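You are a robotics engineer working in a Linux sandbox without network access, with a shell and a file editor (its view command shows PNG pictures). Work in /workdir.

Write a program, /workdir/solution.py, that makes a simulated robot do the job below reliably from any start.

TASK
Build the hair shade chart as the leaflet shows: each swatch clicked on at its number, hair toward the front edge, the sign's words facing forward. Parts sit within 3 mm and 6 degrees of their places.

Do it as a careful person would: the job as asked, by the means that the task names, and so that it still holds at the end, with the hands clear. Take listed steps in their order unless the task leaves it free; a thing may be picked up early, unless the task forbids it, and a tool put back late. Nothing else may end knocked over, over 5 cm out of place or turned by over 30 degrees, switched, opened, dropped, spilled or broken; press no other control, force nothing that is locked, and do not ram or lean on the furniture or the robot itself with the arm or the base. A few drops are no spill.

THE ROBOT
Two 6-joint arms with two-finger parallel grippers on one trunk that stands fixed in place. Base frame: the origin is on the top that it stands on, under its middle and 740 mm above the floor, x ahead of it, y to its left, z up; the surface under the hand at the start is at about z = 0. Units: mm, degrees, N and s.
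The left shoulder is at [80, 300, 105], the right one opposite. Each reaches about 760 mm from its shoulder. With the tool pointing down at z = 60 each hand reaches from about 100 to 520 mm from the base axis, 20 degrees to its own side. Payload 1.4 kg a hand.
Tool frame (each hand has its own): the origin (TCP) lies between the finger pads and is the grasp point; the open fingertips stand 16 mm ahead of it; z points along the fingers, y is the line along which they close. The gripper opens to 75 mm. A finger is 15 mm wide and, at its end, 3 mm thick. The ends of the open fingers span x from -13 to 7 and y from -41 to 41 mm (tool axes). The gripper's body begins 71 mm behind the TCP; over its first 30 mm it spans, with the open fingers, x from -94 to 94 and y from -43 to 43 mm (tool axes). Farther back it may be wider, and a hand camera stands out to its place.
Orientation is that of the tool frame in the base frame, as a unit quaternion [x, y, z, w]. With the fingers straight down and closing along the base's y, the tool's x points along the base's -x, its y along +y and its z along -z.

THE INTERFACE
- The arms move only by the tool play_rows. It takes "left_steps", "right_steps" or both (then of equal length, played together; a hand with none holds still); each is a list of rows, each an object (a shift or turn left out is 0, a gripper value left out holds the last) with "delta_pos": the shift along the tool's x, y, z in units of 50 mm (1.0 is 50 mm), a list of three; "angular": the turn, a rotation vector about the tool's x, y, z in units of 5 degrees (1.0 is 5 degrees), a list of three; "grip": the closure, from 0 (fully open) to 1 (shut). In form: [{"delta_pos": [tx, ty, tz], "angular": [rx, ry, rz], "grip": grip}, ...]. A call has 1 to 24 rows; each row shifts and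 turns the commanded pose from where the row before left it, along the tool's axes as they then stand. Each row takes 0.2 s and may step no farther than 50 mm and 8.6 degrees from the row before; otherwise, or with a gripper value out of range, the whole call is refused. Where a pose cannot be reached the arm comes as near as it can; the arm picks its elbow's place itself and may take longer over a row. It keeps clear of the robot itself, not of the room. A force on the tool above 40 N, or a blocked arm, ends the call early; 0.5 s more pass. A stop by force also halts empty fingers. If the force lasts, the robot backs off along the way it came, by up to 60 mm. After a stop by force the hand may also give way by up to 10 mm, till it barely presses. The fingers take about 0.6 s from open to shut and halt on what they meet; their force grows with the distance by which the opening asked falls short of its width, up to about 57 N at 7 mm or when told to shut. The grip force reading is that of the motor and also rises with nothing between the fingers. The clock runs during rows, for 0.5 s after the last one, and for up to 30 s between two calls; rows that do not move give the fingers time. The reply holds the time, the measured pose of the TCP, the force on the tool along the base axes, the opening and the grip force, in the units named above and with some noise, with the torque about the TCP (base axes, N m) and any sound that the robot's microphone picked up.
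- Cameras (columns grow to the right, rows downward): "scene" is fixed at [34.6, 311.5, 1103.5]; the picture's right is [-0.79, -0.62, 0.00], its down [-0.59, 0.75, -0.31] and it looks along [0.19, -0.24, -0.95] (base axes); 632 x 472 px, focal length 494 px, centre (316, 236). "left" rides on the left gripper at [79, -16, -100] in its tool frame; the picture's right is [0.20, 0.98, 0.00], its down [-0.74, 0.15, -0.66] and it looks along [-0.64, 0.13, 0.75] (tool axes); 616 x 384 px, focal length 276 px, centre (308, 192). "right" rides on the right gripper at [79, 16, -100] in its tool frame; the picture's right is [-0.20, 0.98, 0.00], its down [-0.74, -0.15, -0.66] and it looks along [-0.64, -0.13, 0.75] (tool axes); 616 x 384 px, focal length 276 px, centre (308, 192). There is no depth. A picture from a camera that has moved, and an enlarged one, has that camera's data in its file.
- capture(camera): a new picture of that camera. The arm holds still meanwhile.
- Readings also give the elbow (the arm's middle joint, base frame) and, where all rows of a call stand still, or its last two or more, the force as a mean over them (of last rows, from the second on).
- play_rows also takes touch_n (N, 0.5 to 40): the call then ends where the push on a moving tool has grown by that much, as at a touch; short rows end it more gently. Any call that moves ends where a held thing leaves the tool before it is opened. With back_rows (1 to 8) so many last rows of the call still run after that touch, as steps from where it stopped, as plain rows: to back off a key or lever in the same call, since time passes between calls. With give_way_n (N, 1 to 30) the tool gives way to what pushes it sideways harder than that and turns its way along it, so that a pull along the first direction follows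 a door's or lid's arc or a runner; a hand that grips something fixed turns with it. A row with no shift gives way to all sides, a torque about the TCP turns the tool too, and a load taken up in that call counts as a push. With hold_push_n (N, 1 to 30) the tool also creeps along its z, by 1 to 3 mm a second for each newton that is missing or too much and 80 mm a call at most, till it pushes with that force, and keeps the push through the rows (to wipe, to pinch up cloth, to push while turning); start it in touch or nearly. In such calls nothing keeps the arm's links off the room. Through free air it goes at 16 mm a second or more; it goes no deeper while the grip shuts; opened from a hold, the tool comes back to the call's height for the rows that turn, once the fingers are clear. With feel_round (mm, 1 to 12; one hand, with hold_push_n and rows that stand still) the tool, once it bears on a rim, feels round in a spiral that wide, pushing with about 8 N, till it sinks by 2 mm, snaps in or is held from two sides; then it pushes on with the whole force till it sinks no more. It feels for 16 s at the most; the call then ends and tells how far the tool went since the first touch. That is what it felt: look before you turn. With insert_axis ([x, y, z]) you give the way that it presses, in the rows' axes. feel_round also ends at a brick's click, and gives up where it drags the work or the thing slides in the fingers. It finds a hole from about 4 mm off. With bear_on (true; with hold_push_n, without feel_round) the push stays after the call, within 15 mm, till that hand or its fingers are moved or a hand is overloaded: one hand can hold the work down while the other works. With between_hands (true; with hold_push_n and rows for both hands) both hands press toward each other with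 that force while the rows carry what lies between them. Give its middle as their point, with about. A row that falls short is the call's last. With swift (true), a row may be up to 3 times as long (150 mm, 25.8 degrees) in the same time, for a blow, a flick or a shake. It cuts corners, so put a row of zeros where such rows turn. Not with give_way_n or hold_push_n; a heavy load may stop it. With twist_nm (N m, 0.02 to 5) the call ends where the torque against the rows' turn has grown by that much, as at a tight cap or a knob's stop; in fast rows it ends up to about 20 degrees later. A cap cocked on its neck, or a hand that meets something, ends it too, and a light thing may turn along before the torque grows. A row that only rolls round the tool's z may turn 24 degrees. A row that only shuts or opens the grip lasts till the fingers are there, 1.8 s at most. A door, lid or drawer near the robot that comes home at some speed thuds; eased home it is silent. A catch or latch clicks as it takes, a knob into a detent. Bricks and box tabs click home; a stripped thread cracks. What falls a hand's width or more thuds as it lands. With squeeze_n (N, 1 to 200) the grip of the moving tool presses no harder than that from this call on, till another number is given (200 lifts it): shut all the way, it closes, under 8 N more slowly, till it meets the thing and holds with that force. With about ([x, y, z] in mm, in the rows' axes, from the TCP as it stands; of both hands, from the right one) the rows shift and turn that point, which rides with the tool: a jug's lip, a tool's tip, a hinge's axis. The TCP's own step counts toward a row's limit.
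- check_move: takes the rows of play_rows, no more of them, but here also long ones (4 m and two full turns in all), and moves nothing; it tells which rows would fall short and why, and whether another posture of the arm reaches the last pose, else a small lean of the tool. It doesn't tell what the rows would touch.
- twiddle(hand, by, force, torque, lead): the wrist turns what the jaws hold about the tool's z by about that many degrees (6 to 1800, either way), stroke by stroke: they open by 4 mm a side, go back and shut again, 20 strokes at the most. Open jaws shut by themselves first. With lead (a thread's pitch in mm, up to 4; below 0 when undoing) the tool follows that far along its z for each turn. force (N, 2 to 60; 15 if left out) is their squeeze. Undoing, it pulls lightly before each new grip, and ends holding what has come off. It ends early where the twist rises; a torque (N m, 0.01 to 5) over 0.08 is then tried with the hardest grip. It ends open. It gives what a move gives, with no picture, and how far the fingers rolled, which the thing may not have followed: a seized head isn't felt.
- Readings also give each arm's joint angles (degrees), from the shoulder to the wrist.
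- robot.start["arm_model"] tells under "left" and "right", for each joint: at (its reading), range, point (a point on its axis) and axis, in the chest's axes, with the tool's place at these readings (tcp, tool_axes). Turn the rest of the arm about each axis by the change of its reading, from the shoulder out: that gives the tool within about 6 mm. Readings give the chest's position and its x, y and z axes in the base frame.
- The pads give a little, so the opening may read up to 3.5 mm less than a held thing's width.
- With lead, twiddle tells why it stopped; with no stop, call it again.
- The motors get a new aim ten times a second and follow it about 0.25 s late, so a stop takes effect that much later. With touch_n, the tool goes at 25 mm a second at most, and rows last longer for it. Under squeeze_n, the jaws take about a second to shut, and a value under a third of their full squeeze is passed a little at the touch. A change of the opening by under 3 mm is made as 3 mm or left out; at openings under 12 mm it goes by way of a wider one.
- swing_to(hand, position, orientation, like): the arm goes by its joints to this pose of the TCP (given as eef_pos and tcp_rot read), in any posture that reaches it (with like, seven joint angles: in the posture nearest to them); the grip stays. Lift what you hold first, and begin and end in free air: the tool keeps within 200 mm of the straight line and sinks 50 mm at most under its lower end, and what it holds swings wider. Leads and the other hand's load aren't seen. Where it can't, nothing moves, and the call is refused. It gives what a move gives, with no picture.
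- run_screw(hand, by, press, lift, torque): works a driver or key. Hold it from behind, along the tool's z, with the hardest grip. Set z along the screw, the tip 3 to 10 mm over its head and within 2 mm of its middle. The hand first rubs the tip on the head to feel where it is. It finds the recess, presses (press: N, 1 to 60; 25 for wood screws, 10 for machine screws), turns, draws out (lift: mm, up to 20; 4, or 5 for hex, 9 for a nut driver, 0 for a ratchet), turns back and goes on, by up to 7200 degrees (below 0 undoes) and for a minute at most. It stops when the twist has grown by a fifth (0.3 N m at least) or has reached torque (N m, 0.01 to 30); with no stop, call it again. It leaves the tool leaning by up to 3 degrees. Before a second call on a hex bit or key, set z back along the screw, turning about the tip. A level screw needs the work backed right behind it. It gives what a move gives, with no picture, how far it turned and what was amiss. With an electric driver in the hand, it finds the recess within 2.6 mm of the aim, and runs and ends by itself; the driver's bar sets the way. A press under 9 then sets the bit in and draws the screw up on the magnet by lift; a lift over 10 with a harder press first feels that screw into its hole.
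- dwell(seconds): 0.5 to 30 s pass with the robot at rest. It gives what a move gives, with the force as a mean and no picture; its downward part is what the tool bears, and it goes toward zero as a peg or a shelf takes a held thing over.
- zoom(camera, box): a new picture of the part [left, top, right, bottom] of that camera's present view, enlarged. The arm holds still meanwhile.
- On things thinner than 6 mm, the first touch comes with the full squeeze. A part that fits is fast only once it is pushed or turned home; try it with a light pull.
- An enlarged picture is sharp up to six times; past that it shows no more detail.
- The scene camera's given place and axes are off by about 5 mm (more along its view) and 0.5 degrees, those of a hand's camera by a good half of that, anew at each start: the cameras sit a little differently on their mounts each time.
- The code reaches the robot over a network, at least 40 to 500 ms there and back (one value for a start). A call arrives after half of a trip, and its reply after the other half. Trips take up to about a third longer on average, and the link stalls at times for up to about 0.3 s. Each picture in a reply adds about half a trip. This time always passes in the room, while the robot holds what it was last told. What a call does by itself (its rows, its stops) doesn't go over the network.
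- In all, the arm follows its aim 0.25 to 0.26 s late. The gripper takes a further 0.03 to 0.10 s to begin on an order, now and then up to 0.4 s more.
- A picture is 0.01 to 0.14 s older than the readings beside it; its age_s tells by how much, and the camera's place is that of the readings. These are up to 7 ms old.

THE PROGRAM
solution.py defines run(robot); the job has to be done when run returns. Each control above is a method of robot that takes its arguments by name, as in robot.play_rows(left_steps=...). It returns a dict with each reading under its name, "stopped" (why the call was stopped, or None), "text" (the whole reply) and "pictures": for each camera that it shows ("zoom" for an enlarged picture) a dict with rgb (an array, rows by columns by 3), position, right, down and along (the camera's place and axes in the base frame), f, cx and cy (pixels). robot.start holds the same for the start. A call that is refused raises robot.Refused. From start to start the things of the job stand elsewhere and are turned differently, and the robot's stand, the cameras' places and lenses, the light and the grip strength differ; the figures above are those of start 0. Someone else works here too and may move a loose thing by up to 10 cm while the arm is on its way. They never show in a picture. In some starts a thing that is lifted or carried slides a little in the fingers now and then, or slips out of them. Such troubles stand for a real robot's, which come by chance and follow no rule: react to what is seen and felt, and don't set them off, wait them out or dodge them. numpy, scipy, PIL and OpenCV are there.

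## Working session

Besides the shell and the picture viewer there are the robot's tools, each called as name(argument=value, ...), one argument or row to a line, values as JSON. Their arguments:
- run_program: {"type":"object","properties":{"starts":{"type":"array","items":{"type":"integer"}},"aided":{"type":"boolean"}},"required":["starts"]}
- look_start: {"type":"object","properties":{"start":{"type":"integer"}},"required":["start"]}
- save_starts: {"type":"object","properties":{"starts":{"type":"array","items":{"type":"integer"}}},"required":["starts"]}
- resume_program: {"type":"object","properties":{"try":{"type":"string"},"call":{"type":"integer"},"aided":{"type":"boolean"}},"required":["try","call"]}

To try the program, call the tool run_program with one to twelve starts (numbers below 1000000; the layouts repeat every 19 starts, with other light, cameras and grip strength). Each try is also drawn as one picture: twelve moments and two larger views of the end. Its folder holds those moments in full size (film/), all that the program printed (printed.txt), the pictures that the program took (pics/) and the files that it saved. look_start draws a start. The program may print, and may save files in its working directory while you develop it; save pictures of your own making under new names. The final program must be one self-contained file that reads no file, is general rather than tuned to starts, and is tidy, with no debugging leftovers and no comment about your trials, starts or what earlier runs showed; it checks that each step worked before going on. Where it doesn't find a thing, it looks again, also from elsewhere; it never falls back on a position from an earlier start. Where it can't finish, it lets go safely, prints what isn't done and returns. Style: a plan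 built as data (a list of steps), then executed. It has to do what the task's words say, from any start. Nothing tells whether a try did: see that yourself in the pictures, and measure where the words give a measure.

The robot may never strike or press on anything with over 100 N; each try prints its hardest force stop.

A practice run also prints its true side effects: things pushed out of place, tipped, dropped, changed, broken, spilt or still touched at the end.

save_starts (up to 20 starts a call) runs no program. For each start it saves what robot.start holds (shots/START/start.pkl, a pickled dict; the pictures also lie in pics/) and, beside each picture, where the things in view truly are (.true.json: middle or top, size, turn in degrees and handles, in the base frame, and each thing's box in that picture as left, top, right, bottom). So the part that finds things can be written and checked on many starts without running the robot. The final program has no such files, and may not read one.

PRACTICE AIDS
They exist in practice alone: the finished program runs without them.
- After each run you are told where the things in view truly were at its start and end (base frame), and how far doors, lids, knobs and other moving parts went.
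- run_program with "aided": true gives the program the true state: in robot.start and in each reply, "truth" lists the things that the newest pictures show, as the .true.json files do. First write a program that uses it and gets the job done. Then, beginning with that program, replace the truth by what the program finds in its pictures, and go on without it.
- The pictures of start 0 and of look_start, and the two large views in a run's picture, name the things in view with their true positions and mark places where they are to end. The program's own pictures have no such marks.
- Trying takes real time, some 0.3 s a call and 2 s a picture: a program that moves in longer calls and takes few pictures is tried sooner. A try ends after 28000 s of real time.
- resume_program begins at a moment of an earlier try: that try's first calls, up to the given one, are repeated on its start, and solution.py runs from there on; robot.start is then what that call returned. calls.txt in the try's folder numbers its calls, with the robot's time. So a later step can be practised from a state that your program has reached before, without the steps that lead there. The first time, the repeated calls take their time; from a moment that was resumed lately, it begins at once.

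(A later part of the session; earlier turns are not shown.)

```bash
cd /workdir && cat src/d_parts.py src/e_find.py
```

```text
# ---------------------------------------------------------------- the things of the job


def ink(text):
    """Unpacks the darkness (0 to 3) of a print, row by row."""
    return np.frombuffer(zlib.decompress(base64.b64decode(text)), np.uint8).astype(float)


NUMBER_INK = ink(
    "eNrNWO2S4yAMQ+b93/kC/pIN+XE7t712ZrdJXMBYlmwyxo8+APja7yAyJZ7L+sCu55T40SQDcsQz4JnJLaMaxtWwroohHRlvI/A2Ajqf+/hsam9t"
    "ecX7mNvLbeAN6vUOxTbhJXDjsx9CioCyHZ5ArZDM3BPBsbEF4+EIgqNg//ZNjt7fdgdGmQ1rGloDPtX2b7pb+8eia2x45tSNVXfZS91gBSGA+jgi"
    "LygRODu9EppJWRlR0J1LMuoJQ9m5ZzsRLHmwL5AZMAtT2u3FgFytGjKr9JmQi56Oz3V6tW4idfY+wikgviDfw6i/hdZzOBGFg4kURsW2BE5DtAZQ"
    "6tvfya9tmM3gI+QwrGVtZmWw4bP9MSc1yZLn4HB/edw7oxCMoupjeYXgCsD6n4ZxUKuP0AFuoDVsPYyQPoNZFIKcOw2kolHmiGo0FUZKnxu8FK2p"
    "e40q0if4GqguhEYjPVOo6vycmexc7rhklNInxAJOhqCHqCFrUfKGqpeHHb1HcdlGUlCsm0AYBgGFusHkX+faf2RdLZZ5syVjynmjGhM6HzJUy5JV"
    "BLkVsqgOC5A55exeUEoGG6aQeFEFaoUsa5b4CG9Q0l3zyh+Gi55Jlxp1TelPat9FB0ujJ1uYIojc4oaSyZHtg/pmEAZlRAHnQolCHLNciK5skfFi"
    "MOmjIsXShzJtlb4K1KebCYaGLlCEGnzu4SAio1yLiQRdACom4A6baGCPIr7ElfWspEM5oBGeRQxuz03j0DrDEIpQCU5Yko/ZKIVsj1vR+H3pE0ka"
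    "gQ9LsUWkdMGZMzX4xRBfVsFLx9GQtkAldUY3iFwMNpXXGYzea6OvoVkSvaiUbkmx0hNHrGZrY5QUbYrzOzgBtEh9/5BuobU+mk7KGeG21uVLGUXl"
    "R7hKJFR8LGotYXv9cfZ2lWntwFSGtDXOQ5z5PAW9f1R1pREi49DgqkDZo57B/gdQnfLaZI1OjZnU+0xUUhTwzG0Gc5Px47JU8TPmZP9SWkN600Cd"
    "yLBXDaeBT7e0OPBisBxUpdbjVklea86p3wHyBIGfU+oP+4sNdg==").reshape(12, -1)
SIGN_INK = ink(
    "eNq1UwGOwzAIw+b/f74Yk1u6rGt3uqFKSRNsDIGIUwMRl8bV6RUC4PAZdoI5Dc4Dgi8CM3EgHuGvibmKxE6s6zpcuHiDeOAY76Toeifm55XYpCCQ"
    "iof+C/2vYrB4Yu6CBQpXEJkMPIseJVbu9bH0Z8KMVSZ6ndfhDAVi1RZGYFet4FWz9h2K/TozmB6XpuqMCjQWvXz5pNx2YnRz0I4lONpdx1rD9F3Q"
    "kbw9K7K/Ay9gASLObHWuhBKkEVRSmY9+qINynluh1yID/bxOhTYrFrGHZzmtgcou7dHwJNlxvAKPURG+m6L6ASsm4GznDQ79etWpedf1I8OdMfmL"
    "8YvEX6nEPqE3EBsD8A8yfjvqB21vA0w=")

# The leaflet's chart, back row first: the strip's place, its rail's colour and, from the left, each shade's
# number, dot colour and hair colour. Colours are shares of white.
CHART = {
    "natural": (64, (.60, .47, .43), [
        ("1.0", (.24, .23, .24), (.10, .09, .09)), ("4.0", (.39, .30, .27), (.19, .13, .10)),
        ("7.0", (.88, .73, .51), (.61, .46, .30)), ("10.0", (1.0, .98, .92), (.82, .77, .66))]),
    "warm": (-20, (1.0, .66, .43), [
        ("5.6", (.76, .29, .28), (.37, .08, .07)), ("6.4", (.98, .52, .32), (.70, .30, .16)),
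        ("8.3", (1.0, .85, .41), (.70, .49, .19)), ("9.5", (1.0, .78, .85), (.80, .48, .56))]),
    "fashion": (-104, (.58, .43, .80), [
        ("V2", (.48, .31, .79), (.21, .10, .38)), ("B1", (.30, .40, .91), (.16, .24, .58)),
        ("T3", (.31, .78, .80), (.11, .44, .45)), ("S1", (.82, .84, .88), (.42, .43, .46))]),
}
COLUMNS = (78, 26, -26, -78)
INK, PAPER, GOLD = "ink", "paper", "gold"
WHITE, GREEN, WOOD = (.95, .95, .95), (.34, .45, .37), (.80, .70, .52)
SLATE, SOOT, PURPLE = (.40, .40, .41), (.30, .27, .27), (.22, .14, .38)
UP, BELOW, FRONT, BACK = (0, 0, 1), (0, 0, -1), (-1, 0, 0), (1, 0, 0)
BASE_TOP, PLATE, PEG_X, SOCKET_X, SOCKET_Y, SLOT_FOOT = 16, 4.2, 13, 127.8, 100, 16
EDGE_TO_EDGE, UNSEEN = 62, -0.3
PINS = [(row[0] - 4, y) for row in CHART.values() for y in (-109, 109)]


def facing(points, normal):
    return np.c_[points, np.tile(normal, (len(points), 1))]


def coat(box, inset=2.5, step=9):
    """Points with their normals on all faces of a box."""
    box, faces = np.reshape(box, (3, 2)), []
    spans = [np.linspace(lo + inset, hi - inset, max(2, round((hi - lo) / step))) for lo, hi in box]
    for a, side in itertools.product(range(3), range(2)):
        faces.append(facing(grid(*spans[:a], [box[a, side]], *spans[a + 1:]), (2 * side - 1) * np.eye(3)[a]))
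    return np.vstack(faces)


class Entry:
    """How a part goes into its seat: it is aimed at a start on the base, coming from some way in front of it,
    and is then led along some legs, each a list of poses and a height.

    The probes are points of the part. They are aimed within some millimetres in x and y, and must end each leg
    less than its height above their seat. If not, all is tried again, shifted by the next nudge.
    """

    RING = np.array([(0, 0), (0, 0), (1, 0), (-1, 0), (0, 1), (0, -1), (2, 0), (-2, 0)])

    def __init__(self, start, legs, probes, within, nudge, in_front=0, speed=0.1):
        self.start, self.legs, self.probes, self.within = start, legs, probes, within
        self.nudges, self.in_front, self.speed = nudge * self.RING, in_front, speed


class Thing:
    """Something on the table, with its pose T once it has been found.

    paint: (colour, points with normals). stances: the ways it can lie, of which the first `usual` are likely.
    proof, proof_seated: the score of a sighting that leaves no doubt, anywhere and in its seat. disproof: one that shows it absent.
    evidence: how far its last sighting went beyond the proof. glimpse: its pose and score at the scene camera's last check.
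    mirages: where, and from where, it seemed to be but was not. blunders: the moves with it that went wrong.
    rests: the ways it may be set down. pinches: (point, closing axis, width, cost). seat: its place on the base.
    skews: the angles by which the fingers may lean off its faces, which come square as they shut.
    berth: how far it is drawn away from the leaflet when it is lifted.
    """

    stances = rests = [np.eye(3)]
    pinches, skews, seat, middle, clicks, small = (), [0], None, np.zeros(3), False, False
    swivel, usual, proof, proof_seated, disproof = 180, 1, 1.1, 0.95, 1
    grip_step, rest_fee, berth = 7.5, 1, 0

    def __init__(self, name):
        self.name, self.blunders, self.mirages, self.effort = name, [], [], 0
        self.clicked = self.stuck = False
        self.glimpse = np.eye(4), np.inf
        self.lose()

    def lose(self):
        self.T, self.evidence, self.clues, self.seated = None, UNSEEN, [], False

    def dismiss(self):
        """Gives up its pose as a false one."""
        note("  DISMISS", self.name, self.T[:3, 3])  #D
        self.mirages += [(app(T, self.middle), view.T[:3, 3]) for view, T in self.clues[:1]]
        self.lose()

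    def core(self):
        """Points spread through its main parts."""
        return app(self.T, np.vstack([grid(*np.linspace(*box.T, 7)[1::2].T) for box in self.shape.boxes[:2]]))

    def share_within(self, other):
        """How much of it lies within another thing."""
        return (other.shape.distance(app(inv(other.T), self.core())) < 0).mean()

    def marks(self, view, T):
        """How well the fine detail agrees with a pose: above 0 for, below 0 against."""
        return 0.0

    def refuge(self, width):
        """Where it is put back, if need be, now that it has been taken at some width."""
        return self.T

    def twins(self):
        """The motions that leave its outer form as it is."""
        return [np.eye(4)]

    def seen_at(self, sighting):
        """Takes a new pose, turned the way that the fine detail in the last few views speaks for."""
        T, self.evidence = sighting.T, sighting.evidence
        clues = [(sighting.view, T)] + self.clues[:3]
        twin = max(self.twins(), key=lambda twin: sum(0.6 ** age * self.marks(v, P @ twin) for age, (v, P) in enumerate(clues)))
        self.T, self.clues = T @ twin, [(v, P @ twin) for v, P in clues]


class Base(Thing):
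    swivel, proof = 40, 0.9
    shape = Shape([block(0, 0, 296, 260, 0, 14), block(0, 0, 292, 256, 14, BASE_TOP)]
                  + [wall for s in (-1, 1) for wall in frame_of(SOCKET_X, s * SOCKET_Y, 26.6, 26.6, 3.9, BASE_TOP, 28)],
                  [(x, y, z, r) for x, y in PINS for z, r in ((29, 2.6), (27.3, 4), (BASE_TOP, 4))],
                  [block(x, y, 6, 6, BASE_TOP, 28.8) for x, y in PINS], bevel=0.2)
    paint = [(SLATE, facing(grid(np.linspace(-141, 141, 8), np.linspace(-123, 123, 8), [BASE_TOP]), UP))]


class Tray(Thing):
    swivel, proof = 40, 0.95
    shape = Shape([block(0, 0, 320, 270, 0, 6)], lines=[(grid([-154, 154], [-129, 129], [6])[[0, 1, 3, 2, 0]], UP)])
    paint = [(colour, facing(np.r_[grid([-x, x], np.linspace(-y, y, 7), [6]), grid(np.linspace(-x, x, 9), [-y, y], [6])], UP))
             for colour, x, y in ((GREEN, 148, 123), (WOOD, 157, 132))]


class Leaflet(Thing):
    """Its frame lies in the leaning sheet, at the middle of the lower edge."""

    swivel, stances, proof = 10, [Ry(-60)], 0.85
    shape = Shape([(0, 302.4, -210.5, 210.5, -1, 0)], soft=[(0, 300, -205, 205, -3, -1)], bevel=0.1,
                  lines=[(grid([x], [-201, 201], [0]), UP) for x in (7.7, 95.3, 183, 270.6)]
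                  + [(grid([x, 270], [y], [0]), UP) for x, y in ((8, 201.5), (8, 100.7), (95, 0), (95, -100.7), (8, -201.5))])
    paint = [(SOOT, facing(np.r_[grid([25, 45, 65], [10, 40, -110, -140], [0]), grid([205, 225], [140, 160], [0])], UP)),
             (SLATE, facing(grid([125, 205], [50, -50, -151], [0]), UP)),
             (WHITE, facing(np.r_[grid([15, 45, 70], [-192, -70, -35, 80, 105]), grid([286], [-30, -80, -130, -190])] @ np.eye(2, 3), UP))]


class Strip(Thing):
    shape = Shape([block(0, 0, 80, 240, 0, PLATE), (24.2, 40, -120, 120, PLATE, 20)]
                  + [block(PEG_X, y, 10, 10, PLATE, 11.2) for y in COLUMNS],
                  [(-4, y, PLATE, 4.5) for y in (-109, 109)] + [(-19, y, PLATE + 0.1, 9) for y in COLUMNS], bevel=0.75)
    pinches = [((32.1, y, 12.5), 0, 15.8, abs(y) / 150) for y in (0, -52, 52)] + [((PEG_X, y, 12.5), 1, 10, 5) for y in (-26, 26)]
    middle, skews = np.array([14, 0, 6]), [0, -7, 7, -14, 14]

    def __init__(self, row):
        super().__init__(row + " strip")
        x, rail, shades = CHART[row]
        self.seat = shift(x, 0, BASE_TOP)
        self.entry = Entry(shift(z=16.5) @ self.seat, [([shift(z=-5) @ self.seat], 5)], grid([-4], [-109, 109], [0]), 1, 1.6)
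        self.paint = ([(rail, facing(grid([29, 36], [-113, -52, 0, 52, 113], [20]), UP)),
                       (WHITE, facing(grid([-34, -10], [-97, -52, 0, 52, 97], [PLATE]), UP))]
                      + [(dot, facing(grid([-23, -15], [y - 4, y + 4], [PLATE]), UP)) for y, (_, dot, _) in zip(COLUMNS, shades)])


class Swatch(Thing):
    clicks, small, proof, proof_seated = True, True, 1.5, 1.35
    stances = [np.eye(3), Rx(90), Rx(-90), Rx(180), Ry(90)]
    rests = [np.eye(3), Ry(90)]
    shape = Shape([block(0, 0, 19, 22, 0, 17)], soft=[(-40, -16, -11, 11, 0, 11), (-16, -9, -8, 8, 0, 11), (-48, -40, -7, 7, 0, 5)],
                  lines=[(grid([-5.2, 5.2], [-5.2, 5.2], [0])[[0, 1, 3, 2, 0]], BELOW)],
                  tube=[(-50, 4.9, 2.6, 3), (-46, 7, 3.7, 3.3), (-40, 9.4, 4.5, 3.9), (-34, 11.1, 5, 4.8), (-28, 11.6, 5.4, 5.5),
                        (-20, 10.8, 5.6, 5.9), (-15, 9.3, 5.1, 6.3), (-10, 6.9, 4.4, 6.8)], step=1.5, bevel=0.7)
    pinches = [((-1, 0, 9.5), 1, 22, 0), ((-4, 0, 9.5), 1, 22, 0.02), ((0, 0, 8.5), 2, 17, 0), ((-28, 0, 6.5), 1, 22, 3)]
    middle = np.array([-12, 0, 8])

    def __init__(self, row, column):
        x, _, shades = CHART[row]
        number, _, hair = shades[column]
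        super().__init__("swatch " + number)
        self.seat = shift(x + PEG_X, COLUMNS[column], BASE_TOP + PLATE)
        self.entry = Entry(shift(z=10.5) @ self.seat, [([shift(z=-7) @ self.seat], 2.5)], np.zeros((1, 3)), 0.8, 1.4, in_front=4)
        self.number = NUMBER_INK[4 * list(CHART).index(row) + column]
        self.paint = [(hair, coat((-44, -15, -7, 7, 2, 9))), (INK, facing(grid([0], [-3, 0, 3], [17]), UP)),
                      (WHITE, coat(self.shape.boxes[0], 2))]

    def marks(self, view, T):
        label, underside = grid(np.linspace(6, -6, 17), np.linspace(9, -9, 25), [17]), grid(*[np.linspace(-7.5, 7.5, 5)] * 2, [0])
        return view.reads(T, label, UP, self.number) + 0.6 * view.reads(T, underside, BELOW, 1.0 * (np.abs(underside).max(1) < 5))


class Post(Thing):
    """Its slot opens toward its own -y. It goes in leaning: one corner dips into the socket and is drawn to its walls."""

    stances, usual, proof, proof_seated, small = [np.eye(3), Ry(90), Ry(20)], 2, 1.5, 0.9, True
    rests = [np.eye(3)] + [Ry(90) @ Rz(turn) for turn in (0, 90, 180, 270)]
    shape = Shape([block(0, 0, 18, 18, 0, 70)], step=1.5, bevel=0.7)
    paint = [(GOLD, coat(shape.boxes[0]))]
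    pinches = [((0, 0, z), axis, 18, (54 - z) / 150) for z in (54, 40, 16) for axis in (0, 1)]
    middle = np.array([0, 0, 35])

    def __init__(self, name, side):
        super().__init__(name)
        socket, facing_in = shift(SOCKET_X, side * SOCKET_Y, BASE_TOP), pose(Rz(90 - 90 * side))
        self.seat = socket @ facing_in
        way = [socket @ shift(-out, side * out, z) @ turned_about((-9, 9 * side, 0), Ry(-lean) @ Rx(-side * lean)) @ facing_in
               for out, z, lean in ((-3, 15, 6), (-3, 8, 6), (5, 6, 6), (5, 3, 5), (3, 1, 1), (0, -5, 0))]
        self.entry = Entry(way[0], [(way[1:], 4)], np.zeros((1, 3)), 1.3, 1.6)

    def twins(self):
        return [turned_about(self.middle, Rx(flip) @ Rz(turn)) for flip in (0, 180) for turn in (0, 90, 180, 270)]

    def marks(self, view, T):
        side = view.contrast(T, grid([0], [-9], np.linspace(22, 64, 8)), (0, -1, 0), (5.8, 0, 0))
        foot = view.contrast(T, grid([0], [-9], [4, 7, 10]), (0, -1, 0), (5.8, 0, 0))
        end = view.contrast(T, grid([-1, 1], [-7, -5], [70]), UP, (5.8, 0, 0))
        return 0.5 * side + 0.5 * end - 0.5 * max(foot, 0)


class Sign(Thing):
    """It goes in one end at a time, the right one first, rubbing to and fro on the post till the slot takes it.

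    Lying flat, it can only be taken by its edges, and must be passed on to the other hand.
    """

    proof, disproof, grip_step, rest_fee, berth, beside_holder = 1.4, 0.8, 3.75, 5, 80, None
    seat = shift(SOCKET_X, 0, BASE_TOP + SLOT_FOOT)
    shape = Shape([block(0, 0, 4, 192, 0, 62)], lines=[([(-2, -95, 12), (-2, 95, 12)], FRONT)], bevel=0.3)
    paint = [(PURPLE, facing(grid([-2], [-90, -50, -25, 0, 25, 50, 90], [6]), FRONT)),
             (INK, facing(grid([-2], np.linspace(-75, 75, 11), [33]), FRONT)),
             (WHITE, facing(grid([-2], np.linspace(-90, 90, 7), [18, 57]), FRONT)),
             (PAPER, facing(grid([2], np.linspace(-90, 90, 7), [6, 31, 56]), BACK))]
    pinches = ([((0, y, 52), 0, 4, abs(abs(y) - 45) / 60) for y in range(-60, 61, 15)]
               + [((x, y, 31), 2, EDGE_TO_EDGE, abs(y) / 200) for x in (-5.5, 5.5) for y in range(-50, 51, 25)])
    middle = np.array([0, 0, 31])

    def __init__(self, name):
        super().__init__(name)
        corners = grid([0], [-96, 96], [0])

        def at(y, z, roll, x=0, yaw=0):
            return self.seat @ shift(x, y, z) @ turned_about(corners[0], Rz(yaw) @ Rx(roll))

        def zigzag(first, last, count, x=0, yaw=0):
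            return [at(*place, (-1) ** k * x, (-1) ** k * yaw) for k, place in enumerate(np.linspace(first, last, count))]

        engage = [*zigzag((10, 42, 8), (-1, 42, 8), 9, x=3), at(-4, 42, 6), *zigzag((-4, 42, 4), (-4, 40, 0), 4, yaw=1.7),
                  *zigzag((-3, 39, 0), (2, 36, 0), 4, yaw=1.1), at(0, 34, 0)]
        lower = [*zigzag((0, 24, 0), (0, 6, 0), 3, yaw=0.6), at(0, -4, 0)]
        self.entry = Entry(at(13, 42, 8), [(engage, 47), (lower, 7)], corners, (1.2, 2), np.array([1.5, 2.5]), in_front=20, speed=0.05)

    @property
    def stances(self):
        return [np.eye(3)] + [Ry(lean) for lean in (90, -90, 60, 35, -65, -115, 115) if self.blunders]

    def refuge(self, width):
        if self.beside_holder is None:
            self.beside_holder = self.T @ shift(-34)
        return self.T if width == EDGE_TO_EDGE else self.beside_holder

    def twins(self):
        return [np.eye(4), turned_about(self.middle, Rx(180))]

    def marks(self, view, T):
        """Where only its blank back shows, it has more likely tipped over than spun round."""
        words = grid([-2], np.linspace(52, 18, 18), np.linspace(88, -88, 89))[:, [0, 2, 1]]
        back = grid([2], np.linspace(-92, 92, 40), np.linspace(4, 58, 12))
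        unspun = T[1, 1] * view.faces(T, back, BACK)
        return 2.6 * view.reads(T, words, FRONT, SIGN_INK) + 1.1 * view.is_blank(T, back, BACK) + 0.1 * unspun


# ---------------------------------------------------------------- finding things

TABLE = np.array([[70, -600], [660, 680]])


class Relief:
    """The height of the table and of some (shape, pose) pairs on it, in cells of a millimetre."""

    ORIGIN, SIZE = np.array([-100, -700]), np.array([900, 1450])

    def __init__(self, parts):
        heights = np.zeros(self.SIZE, np.float32)
        for shape, T in parts:
            for box in shape.boxes:
                corners = app(T, grid(*box))
                cells = corners[:, :2] - self.ORIGIN
                lo = np.clip(cells.min(0), 0, self.SIZE - 1).astype(int)
                hi = np.clip(cells.max(0) + 2, lo + 1, self.SIZE).astype(int)
                mask = np.zeros(hi - lo, np.uint8)
                cv2.fillConvexPoly(mask, cv2.convexHull(np.rint(cells - lo)[:, ::-1].astype(np.int32)), 1)
                x, y = np.ogrid[lo[0]:hi[0], lo[1]:hi[1]]
                top = np.full(mask.shape, corners[:, 2].max())
                for n in (T[:3, :3] * np.sign(T[2, :3])).T[np.abs(T[2, :3]) > 0.3]:
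                    top = np.minimum(top, ((corners @ n).max() - n[:2] @ self.ORIGIN - n[0] * x - n[1] * y) / n[2])
                heights[x, y] = np.maximum(heights[x, y], top * mask)
        self.maps = {0: (10 * heights).astype(np.int16)}

    def under(self, P, margin=0):
        """The greatest height within a margin of each point."""
        if margin not in self.maps:
            self.maps[margin] = cv2.dilate(self.maps[0], cv2.getStructuringElement(cv2.MORPH_ELLIPSE, (2 * margin + 1,) * 2))
        ij = np.clip(P[..., :2] - self.ORIGIN + 0.5, 0, self.SIZE - 1).astype(int)
        return self.maps[margin][ij[..., 0], ij[..., 1]] / 10

    def clearance(self, P, margin):
        return (P[..., 2] - self.under(P, margin)).min(-1)


def rested(thing, T, floor, eye):
    """The poses in which a level thing, seen from an eye, may be at rest on what lies under it: level, or tipped over an edge."""
    centre = app(T, thing.middle)
    P = app(T, grid(*np.linspace(thing.shape.lo + 1e-3, thing.shape.hi - 1e-3, 9).T))
    P = P[P[:, 2] < P[:, 2].min() + 0.1]
    ground = floor.under(centre[:2] + 0.92 * (P[:, :2] - centre[:2]))
    planes = [(z, 0, 0) for z in (ground.max(), *floor.under(centre[:2] + grid([-5, 5], [-5, 5])))]
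    if np.ptp(ground) > 1:
        planes.append(linprog([1, 0, 0], -np.c_[np.ones(len(P)), P[:, :2] - centre[:2]], -ground,
                              bounds=[(None, None)] + [(-0.4, 0.4)] * 2).x)
    foot, ray = np.r_[centre[:2], P[0, 2]], (eye - centre) / (eye - centre)[2]
    return [shift(*(z - foot[2]) * ray) @ turned_about(foot, rotv([dy, -dx, 0])) @ T
            for z, dx, dy in np.unique(np.round(planes, 3), axis=0)]


def is_borne(thing, T, floor):
    """Whether a thing neither sinks into what lies under it, nor hangs in the air, nor would tip over."""
    P = app(T, np.vstack([coat(box, 0, 5)[:, :3] for box in thing.shape.boxes]))
    inward, air = 2 * unit((P.mean(0) - P) * (1, 1, 0)), P[:, 2] - floor.under(P, 1)
    footing = cv2.convexHull(np.float32(P[air < max(air.min(), 0) + 1.5, :2]))
    steady = cv2.pointPolygonTest(footing, app(T, thing.middle)[:2].tolist(), True) > -3
    return steady and floor.clearance(P + inward, 0) > -2 and air.min() < 3


def paint_scores(view, thing, R, p):
    """How well the colours of a picture agree with each of many poses."""
    scale = view.f / norm(p.mean(0) - view.T[:3, 3])
    toward = (unit(view.T[:3, 3] - p)[:, None] @ R)[:, 0]
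    total = 0
    for colour, points in thing.paint:
        uv = view.project(points[:, :3] @ R.transpose(0, 2, 1) + p[:, None])
        like = np.where(view.shows(uv, 0), view.colours(uv, view.likeness(colour, scale)) / 255, 0.25)
        weight = np.maximum(toward @ points[:, 3:].T, 0) * np.maximum(R[:, 2] @ points[:, 3:].T, 0.35)
        total += np.sqrt(((like * weight).sum(1) + 0.004) / (weight.sum(1) + 0.01))
    return (total / len(thing.paint)) ** 2


def edge_scores(view, shape, R, p, slack):
    """How near to edges of the picture a shape's own come in each of many poses. The slack is in millimetres."""
    P, D, N1, N2, _ = np.split(np.random.default_rng(0).permutation(shape.edges)[:70], [3, 6, 9, 12], axis=1)
    uv, ahead = (view.project(Q @ R.transpose(0, 2, 1) + p[:, None]) for Q in (P, P + D))
    toward = (unit(view.T[:3, 3] - p)[:, None] @ R)[:, 0]
    width = 1.5 + slack * view.f / norm(view.T[:3, 3] - p)[:, None]
    near = np.maximum(0, 1 - view.edge_gaps(uv, (ahead - uv)[..., ::-1] * [-1, 1]) / width)
    weight = np.maximum(toward @ N1.T, toward @ N2.T) > 0
    return (np.where(view.shows(uv), near, 0.15) * weight).sum(1) / (weight.sum(1) + 1)


def guesses(view, thing, area, stance, floor, keep):
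    """Level poses within an area at which the picture has a thing's colours and edges, the best first."""
    rng = np.random.default_rng(0)
    lift, centre = -(thing.shape.corners @ stance[2]).min(), thing.shape.boxes[0].mean(1)
    reach = norm(thing.shape.hi - thing.shape.lo) / 2
    stride = 2 + 0.08 * reach

    def poses(X):
        R = Rotation.from_rotvec(np.outer(X[:, 2], UP), degrees=True).as_matrix() @ stance
        return R, np.c_[X[:, :2] - (R @ centre)[:, :2], lift + floor.under(X)]

    def best_apart(X, scores, count):
        kept = []
        for _ in range(count):
            kept.append(X[scores.argmax()])
            dx, dy, turn = (X - kept[-1]).T
            away = np.hypot(dx, dy)
            scores = scores - 0.015 * (away < reach) - 3 * ((away < 1.5 * stride) & (np.cos(np.radians(turn)) > 0.94))
        return np.array(kept)

    def proposals(colour, points, count):
        chance = (view.colours(spots, view.likeness(colour, scale)) / 255) ** 4 * view.shows(spots) + 1e-15
        uv = spots[rng.choice(len(spots), count, p=chance / chance.sum())]
        X = np.c_[view.onto(uv, 15)[:, :2], rng.uniform(-1, 1, count) * thing.swivel]
        R, p = poses(X)
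        point = (R @ points[rng.integers(len(points), size=count), :3, None])[:, :, 0] + p
        X[:, :2] = np.clip(X[:, :2] + (view.onto(uv, point[:, 2:]) - point)[:, :2], *area)
        return X

    spots = view.project(np.c_[rng.uniform(*area, (100000, 2)), np.full(100000, 15)])
    scale = view.f / norm(np.r_[area.mean(0), 0] - view.T[:3, 3])
    telling = [(colour, points) for colour, points in thing.paint if (points[:, 3:] @ stance[2]).max() > -0.5][:2]
    X = np.vstack([proposals(colour, points, 8000 // len(telling)) for colour, points in telling])
    scores = paint_scores(view, thing, *poses(X))
    for spread, parents in ((1, 16), (0.6, 12), (0.4, 6), (0.25, 3), (0.12, 2)):
        X = best_apart(X, scores, parents * keep)
        noise = rng.normal(size=(len(X), 40, 3)) * (stride, stride, np.degrees(stride / reach))
        X = np.vstack([X, (X[:, None] + spread * noise).reshape(-1, 3)])
        R, p = poses(X)
        scores = paint_scores(view, thing, R, p) + edge_scores(view, thing.shape, R, p, 0.6 * spread * stride)
    return [pose(R, p) for R, p in zip(*poses(best_apart(X, scores, keep)))]


class Sighting:
    """A thing's pose as fitted to a view, with the evidence of colours, edges and fine detail."""

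    def __init__(self, view, thing, T, sigma, blockers=(), axes=None, tries=300):
        border = 3 * max(sigma[:3]) * view.f / norm(T[:3, 3] - view.T[:3, 3]) + 15
        self.view = view.around(app(T, thing.shape.corners), border)
        frame = pose(None, app(T, thing.shape.boxes[0].mean(1))) if axes is None else axes
        self.fit = fit([self.view], [(thing.shape, T)], frame, sigma, blockers, tries, 3)
        self.T, self.edges = self.fit.move @ T, self.fit.score
        self.paint, self.marks = self.looks_like(thing)
        self.score = self.paint + self.edges + 0.5 * self.marks
        eye = view.T[:3, 3]
        self.shown = self.fit.count / (1 + len(thing.shape.outline(app(inv(self.T), eye))[0]))
        belied = sum(norm(app(self.T, thing.middle) - point) < 12 and norm(eye - source) < 40 for point, source in thing.mirages)
        self.evidence = self.score - thing.proof - 0.4 * belied - 2 * max(0, 0.25 - self.shown)

    def looks_like(self, thing):
        return (paint_scores(self.view, thing, self.T[None, :3, :3], self.T[None, :3, 3])[0],
                max(thing.marks(self.view, self.T @ twin) for twin in thing.twins()))


def search(view, thing, area, floor, blockers=(), keep=6):
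    """The likeliest sighting of a thing within an area."""
    found, loose = [], 1.5 + 0.012 * norm(thing.shape.hi - thing.shape.lo)

    def consider(T, sigma, tries=300, doubt=0.0):
        seen = Sighting(view, thing, T, sigma, blockers, tries=tries)
        seen.evidence -= doubt + (0.15 if thing.pinches and not is_borne(thing, seen.T, floor) else 0)
        found.append(seen)
        found.sort(key=lambda seen: -seen.evidence)

    for tried, stance in enumerate(thing.stances, 1):
        for guess in guesses(view, thing, area, stance, floor, keep):
            for T in rested(thing, guess, floor, view.T[:3, 3]) if thing.pinches else [guess]:
                consider(T, (loose, loose, 0, 0, 0, 18 / loose), doubt=0.1 * (tried > thing.usual))
            if found[0].evidence > 0.35:
                break
        if tried >= thing.usual and found[0].evidence > 0.25:
            return found[0]
    for T in [seen.T for seen in found[:3]] + [thing.T] if thing.pinches else ():
        if T is not None:
            consider(T, (3, 3, 2, *[24 / loose] * 3), 2000, 0.1)
    return found[0]
```

```bash
cd /workdir && cat src/f_arm.py
```

```text
# ---------------------------------------------------------------- the arms

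PINCH = np.array([-1, 0, 11])
# A finger's sections from its tip on (z, x from, x to, thickness): as the hand's camera sees it, and the room that it needs.
FINGER = np.array([(16, -3, 5, 3), (13, -9, 7.4, 3), (6, -14, 7.4, 3.4), (-4.5, -21, 7, 4), (-11, -26, 7.5, 6.3), (-18, -30, 8, 8.5),
                   (-25, -35, 8.5, 11), (-32, -40, 9, 13), (-42, -47, 10, 16), (-53, -54, 13, 21), (-65, -62, 16, 26)])
WEDGE = np.vstack([FINGER[:2], np.linspace(FINGER[2], (-65, -88, 16, 26), 10)])
BODY = np.vstack([grid(np.linspace(-94, 94, 10), np.linspace(-45, 45, 6), [-71]), grid([-94, -50, 0], [-58, 58], [-71, -100]),
                  grid([60, 85, 108], [-40, -20, 0, 20, 40], [-78, -120]), grid([-85, -5], [-40, 0, 40], [-170, -260])])
# Balls (x, y, z, radius) round the right hand's camera, body and fingers that the upper arm's axis must keep out of.
BULGES = np.array([(80, 19, -124, 73), (-20, 45, -63, 82), (-20, -45, -63, 84), (-10, 0, 4, 86)])
REST = np.array([-35, 0, 95, 65, 90, 0.0])
HIDEOUTS = [np.r_[turn, bends] for turn in (-135, -112, -90, -68) for bends in ((35, 45, 80, 90, 0.0), REST[1:])]
STIFFNESS = np.radians([80, 80, 80, 10, 10, 10]) * 1000
SLACK, LAG = np.array([0.3, 0.35, 0.35, 0.5, 0.5, 0.5]), np.array([0.12, 0.33, 0.33, 0.28, 0.25, 0.2])


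def finger_points(width, sections=WEDGE):
    return np.vstack([grid(np.linspace(x0, x1, 3 + int((x1 - x0) / 20)), [s * width / 2, s * (width / 2 + thick)], [z])
                      for s in (-1, 1) for z, x0, x1, thick in sections])


def finger_shape(width):
    outline = ([(10.3, 17.1, -45), (7, 4, -4.5), (7.4, 3, 12)], [(5.1, 0, 16), (-2.9, 0, 16)], [(-8.9, 0, 13), (-40, 0, -32)])
    return Shape([], soft=[(0, 1, 0, 1, -301, -300)], step=1.5,
                 lines=[([(x, s * (width / 2 + y), z) for x, y, z in line], (1, 0, 0)) for s in (-1, 1) for line in outline])


class Chain:
    """Kinematics of an arm with six joints: turn, three bends, a sideways bend and roll."""

    def __init__(self, model, chest):
        q, self.limits, P = (np.delete(np.array(model[key], float), 2, 0) for key in ("at", "range", "point"))
        P += chest
        self.side, self.foot = np.sign(model["axis"][0][2]), np.r_[P[0, :2], 0]
        r, _, z = ((P - self.foot) @ Rz(self.side * q[0])).T
        plane = z + 1j * r
        self.shoulder, self.upper, self.fore = plane[1], abs(plane[2] - plane[1]), abs(plane[3] - plane[2])
        self.kink = np.degrees(np.angle(plane[3] - plane[2])) - q[1] - q[2]
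        self.wrist = ((plane[4] - plane[3]) / np.exp(1j * np.radians(q[1:4].sum()))).real
        self.tip = np.zeros(3)
        self.tip = app(inv(self.fk(q)), np.add(model["tcp"], chest))

    def joints(self, q):
        """Shoulder, elbow and the two wrist points."""
        slope = np.radians(np.cumsum(q[..., 1:4], -1) + (0, self.kink, 0))
        links = np.exp(1j * slope) * (self.upper, self.fore, self.wrist)
        plane = self.shoulder + np.cumsum(np.concatenate([0 * links[..., :1], links], -1), -1)
        turn = np.radians(self.side * q[..., :1])
        return self.foot + np.stack([plane.imag * np.cos(turn), plane.imag * np.sin(turn), plane.real], -1)

    def fk(self, q):
        T = np.tile(np.eye(4), q.shape[:-1] + (1, 1))
        T[..., :3, :3] = Rz(self.side * q[..., 0]) @ Ry(q[..., 1:4].sum(-1)) @ Rx(self.side * (q[..., 4] - 90)) @ Rz(self.side * q[..., 5])
        T[..., :3, 3] = self.joints(q)[..., 3, :] + T[..., :3, :3] @ self.tip
        return T

    def ik(self, T):
        """Joint angles for poses. Out of reach, the elbow comes out straight."""
        R = T[..., :3, :3]
        x, y, z = np.moveaxis(T[..., :3, 3] - R @ self.tip - self.foot, -1, 0)
        turn = np.arctan2(y, x)
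        c, s = np.cos(turn)[..., None], np.sin(turn)[..., None]
        out, across = c * R[..., 0, :] + s * R[..., 1, :], c * R[..., 1, :] - s * R[..., 0, :]
        pitch = np.arctan2(out[..., 2], R[..., 2, 2]) % (2 * np.pi)
        span = z + 1j * np.hypot(x, y) - self.wrist * np.exp(1j * pitch) - self.shoulder
        bend = np.arccos(np.clip((abs(span) ** 2 - self.upper ** 2 - self.fore ** 2) / (2 * self.upper * self.fore), -1, 1))
        lift, elbow = np.angle(span / (self.upper + self.fore * np.exp(1j * bend))), bend - np.radians(self.kink)
        return np.degrees(np.stack([self.side * turn, lift, elbow, pitch - lift - elbow,
                                    np.pi / 2 - self.side * np.arcsin(np.clip(across[..., 2], -1, 1)),
                                    self.side * np.arctan2(across[..., 0], across[..., 1])], -1))

    def room(self, q):
        """Degrees left to the nearest joint limit. A nearly straight elbow counts as one, and so does the hand near the upper arm."""
        shoulder, elbow = np.split(self.joints(q)[..., :2, :], 2, -2)
        balls, along = app(self.fk(q), BULGES[:, :3] * (1, self.side, 1)) - shoulder, unit(elbow - shoulder)
        apart = norm(balls - np.maximum((balls * along).sum(-1, keepdims=True), 0) * along) - BULGES[:, 3]
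        return np.concatenate([q - self.limits[:, 0], self.limits[:, 1] - q, (q[..., 2:3] + self.kink - 10) / 3, apart / 2.5], -1).min(-1)

    def jacobian(self, q):
        """The tool's twist, in its own axes, for a degree of each joint."""
        return np.array([to_twist(T) for T in inv(self.fk(q)) @ self.fk(q + 0.01 * np.eye(6))]).T / 0.01


class Correction:
    """Where the tool truly is for given joint readings, learnt from pictures by a Kalman filter.

    The state holds the stand's offset, each joint's offset and sag, and a smooth remainder at the tool.
    """

    WAVES = 40

    def __init__(self, chain):
        rng = np.random.default_rng(0)
        self.chain, self.phases = chain, rng.uniform(0, 2 * np.pi, self.WAVES)
        self.waves = rng.normal(size=(self.WAVES, 6)) / (25, 30, 50, 40, 40, 70)
        sigma = np.r_[10, 10, 2, 0.3, 0.3, 0.6, np.tile([1.8, 0.4, 0.4, 0.4, 0.4], 6), 1, 1, 1, 0.3, 0.3, 0.3,
                      np.tile([1.5, 1.5, 1, 0.3, 0.3, 0.3], self.WAVES) * np.sqrt(2 / self.WAVES)]
        self.x, self.P = np.zeros(len(sigma)), np.diag(sigma ** 2)

    def terms(self, q):
        loads = np.r_[1, np.sin(np.radians(np.r_[np.cumsum(q[1:4]), q[4] - 90]))]
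        return loads, np.r_[1, np.cos(self.waves @ q + self.phases)]

    def errors(self, q):
        loads, waves = self.terms(q)
        return from_twist(self.x[:6]), self.x[6:36].reshape(6, 5) @ loads, from_twist(waves @ self.x[36:].reshape(-1, 6))

    def tool(self, q):
        stand, offsets, rest = self.errors(q)
        return stand @ self.chain.fk(q + offsets) @ rest

    def readings(self, T, near):
        """The joint readings that go with true poses, taking the errors as they are near some readings."""
        stand, offsets, rest = self.errors(near)
        return self.chain.ik(inv(stand) @ T @ inv(rest)) - offsets

    def slopes(self, q):
        T, (loads, waves) = self.tool(q), self.terms(q)
        stand = np.array([to_twist(inv(T) @ from_twist(d) @ T) for d in 0.01 * np.eye(6)]).T / 0.01
        return np.c_[stand, np.kron(self.chain.jacobian(q + self.errors(q)[1]), loads), np.kron(waves, np.eye(6))]

    def doubt(self, q):
        H = self.slopes(q)
        return H @ self.P @ H.T

    def learn(self, q, T, cov):
        before, noise = self.x, 4 * cov + np.diag([0.4, 0.4, 0.4, 0.12, 0.12, 0.12]) ** 2
        for _ in range(2):
            H = self.slopes(q)
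            gain = self.P @ H.T @ inv(H @ self.P @ H.T + noise)
            self.x = before + gain @ (to_twist(inv(self.tool(q)) @ T) + H @ (self.x - before))
        self.P = self.P - gain @ H @ self.P


class Setback(Exception):
    """A move did not do what it should."""


class Link:
    """The robot, with its latest readings and how often it was stopped. Clicks are put down to the part being worked on."""

    def __init__(self, robot):
        self.robot, self.state, self.stops, self.work = robot, robot.start, 0, None

    def call(self, name, **arguments):
        try:
            reply = getattr(self.robot, name)(**arguments)
        except self.robot.Refused as refusal:
            raise Setback(f"{name} was refused: {refusal}") from refusal
        called(name, arguments, reply)  #D
        if "left_eef_pos" in reply:
            self.state = reply
        snapped, popped = (str(reply.get("heard")).rfind(sound) for sound in ("snap", "pop"))
        if self.work and snapped != popped:
            self.work.clicked = snapped > popped
        if reply.get("stopped") or "out of reach" in reply["text"]:
            self.stops += 1
            raise Setback(reply.get("stopped") or "the arm fell short")
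        return reply

    def view(self, camera, zoom=1):
        """A camera's view, put together from enlarged pictures wherever it shows the table."""
        whole = self.call("capture", camera=camera)["pictures"][camera]
        view = View(whole)
        if zoom == 1:
            return view
        tile, uv = view.size / zoom, np.clip(view.project(grid(*np.linspace(*TABLE, 20).T, [0, 80])), 1, view.size - 1)
        cells = np.unique((uv - uv.min(0)) // (tile - 3), axis=0)
        boxes = [np.r_[start, start + tile].tolist() for start in np.minimum(uv.min(0) + cells * (tile - 3), view.size - tile)]
        return View(stitch(whole, [self.call("zoom", camera=camera, box=box)["pictures"]["zoom"] for box in boxes], zoom))


class Arm:
    """One arm. Joint angles are always as read; poses of the tool are always true ones."""

    def __init__(self, link, hand):
        self.link, self.hand = link, hand
        self.chain = Chain(link.state["arm_model"][hand], link.state["chest position"])
        self.correction, self.fix = Correction(self.chain), np.eye(4)
        self.aim, self.droop, self.anchored = self.q, np.zeros(6), None
        self.held = self.hold = self.first_hold = self.taken_at = None
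        view = View(link.state["pictures"][hand])
        view.T = inv(self.read_pose) @ view.T
        fingers = fit([view], [(finger_shape(self.width), np.eye(4))], shift(*view.T[:3, 3]), (2.5, 2.5, 2.5, 0.15, 0.15, 0.15))
        self.mount = inv(fingers.move) @ view.T if fingers.score > 0.5 else view.T

    def reading(self, name):
        return np.array(self.link.state[f"{self.hand}_{name}"], float)

    @property
    def read_pose(self):
        return pose(Rotation.from_quat(self.reading("tcp_rot")).as_matrix(), self.reading("eef_pos"))

    @property
    def q(self):
        return self.chain.ik(self.read_pose)

    @property
    def width(self):
        return float(self.reading("gripper_width"))

    @property
    def tool(self):
        return self.correction.tool(self.q) @ self.fix

    def angles(self, T):
        q = self.q
        for _ in range(3):
            q = self.correction.readings(T @ inv(self.fix), q)
        return q

    def misses(self, points, T):
        """How far some points of the held part are from where they would be at a pose."""
        return app(self.tool @ self.hold, points) - app(T, points)

    def push(self, force, at):
        """How far the joints' aims must lead for a force at a point."""
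        T = self.tool
        wrench = np.r_[force @ T[:3, :3], np.degrees(1) ** -1 * np.cross(at - T[:3, 3], force) @ T[:3, :3]]
        return np.degrees(self.chain.jacobian(self.q).T @ wrench) / STIFFNESS

    def anchor(self):
        """Rows are steps from the commanded pose, which a stop shifts and which slowly drifts. This sets it to a known one again.

        A cramped arm refuses that; then the pose as read has to do till the next time.
        """
        adrift = gap(self.chain.fk(self.aim), self.read_pose)[0] > 15 or np.abs(self.droop).max() > 1.3
        if adrift or self.anchored != self.link.stops:
            self.aim, self.droop, self.anchored = self.q, np.zeros(6), None
            with contextlib.suppress(Setback):
                self.link.call("swing_to", hand=self.hand, position=list(self.reading("eef_pos")),
                               orientation=list(self.reading("tcp_rot")), like=list(self.reading("joint angles")))
                self.anchored = self.link.stops

    def play(self, path, width=None):
        """Plays one row for each set of joint angles."""
        limits = self.chain.limits + (0.5, -0.5)
        limits[2, 0] = 5 - self.chain.kink
        aims = [self.aim]
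        for q in np.clip(np.array(path) + self.droop, *limits.T):
            distance, angle = gap(self.chain.fk(aims[-1]), self.chain.fk(q))
            aims += list(np.linspace(aims[-1], q, int(max(distance / 48, angle / 8.3)) + 2)[1:])
        poses = self.chain.fk(np.array(aims))
        rows = [{"delta_pos": list(x[:3] / 50), "angular": list(x[3:] / 5)} for x in map(to_twist, inv(poses[:-1]) @ poses[1:])]
        if width is not None:
            rows[0]["grip"] = float(np.clip(1 - width / 75, 0, 1))
        for first in range(0, len(rows), 24):
            self.link.call("play_rows", **{self.hand + "_steps": rows[first:first + 24]})
        self.aim = aims[-1]

    def paced(self, corners, speed):
        """Rows through some sets of joint angles, at a share of the top speed, with a soft start and end."""
        corners = [self.aim - self.droop] + list(corners)
        fine = np.vstack([np.linspace(a, b, 20) for a, b in zip(corners, corners[1:])])
        poses = self.chain.fk(fine)
        steps = inv(poses[:-1]) @ poses[1:]
        turns = np.degrees(Rotation.from_matrix(steps[:, :3, :3]).magnitude())
        effort = np.r_[0, np.cumsum(np.maximum(norm(steps[:, :3, 3]) / 47, turns / 8.1) + 1e-6)] / speed
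        count = np.arange(int(effort[-1] + 2.7))
        marks = np.cumsum(np.minimum(1, 0.37 * (1 + np.minimum(count, count[::-1]))))
        return np.array([np.interp(marks / marks[-1] * effort[-1], effort, joint) for joint in fine.T]).T

    def shaken(self, q):
        """Rows that sway round some joint angles less and less, which leaves no joint stuck by friction."""
        return q + np.outer([1, -0.8, 0.62, -0.48, 0.36, -0.26, 0.17, -0.09, 0], 1.7 * SLACK * (1, 1, -1, 1, 1, 1))

    def straight(self, poses, speed):
        """Rows along straight lines through some poses, each joint's aim leading by what its friction takes."""
        poses = [self.correction.tool(self.aim - self.droop) @ self.fix, *poses]
        path = self.paced([self.angles(between(A, B, s)) for A, B in zip(poses, poses[1:]) for s in (1 / 3, 2 / 3, 1)], speed)
        trends = itertools.accumulate(np.diff([self.q, *path], axis=0), lambda trend, step: np.clip(trend + step / 0.4, -1, 1),
                                      initial=np.zeros(6))
        return path + LAG * np.array(list(trends))[1:]

    def glide(self, T, speed=0.25, width=None):
        self.play(self.straight([T], speed), width)

    def settle(self, *poses, width=None):
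        """Brings the tool to a pose nearby, by way of others, as closely as its friction allows."""
        q = self.angles(poses[-1])
        if self.chain.room(q) < 0:
            raise Setback("it is out of reach")
        path = self.straight(poses, 0.22)[:-1] if gap(self.tool, poses[-1])[0] > 5 else []
        self.play([*path, *self.shaken(q)], width)
        note("   settle", to_twist(inv(poses[-1]) @ self.tool), q - self.q, self.droop)  #D
        distance, miss = gap(self.tool, poses[-1])[0], q - self.q
        if distance > 9:
            self.anchored = None
            raise Setback("the hand is held up")
        if distance < 4.5 or self.tool[2, 3] < poses[-1][2, 3] - distance / 2:
            self.droop = self.droop + 0.8 * miss - 0.45 * np.clip(miss, -0.25, 0.25)
        self.anchor()

    def grip(self, width):
        self.play([self.aim - self.droop] * 2, width)

    def mask(self, view, q):
        """Masks the arm, at some joint angles, in another camera's view."""
        joints = np.vstack([self.chain.foot, self.chain.joints(q)])
        for a, b in zip(joints, joints[1:]):
            view.cover(np.vstack([end + grid(*[[-38, 38]] * 3) @ Rz(self.chain.side * q[0]).T for end in (a, b)]))
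        for piece in BODY, *np.split(finger_points(self.width), 2):
            view.cover(app(self.correction.tool(q), piece))

    def view(self, zoom=1):
        """A picture of the hand's camera with the gripper masked."""
        view, T = self.link.view(self.hand, zoom), self.tool
        view.T = T @ self.mount
        for finger in np.split(finger_points(self.width, FINGER), 2):
            view.cover(app(T, finger[finger[:, 2] > -5]), 3 * zoom)
            view.cover(app(T, finger[finger[:, 2] < -4]), 4 * zoom)
        view.cover(app(T, grid([-94, 5], [-60, 60], [-66, -80])), 5 * zoom)
        return view
```

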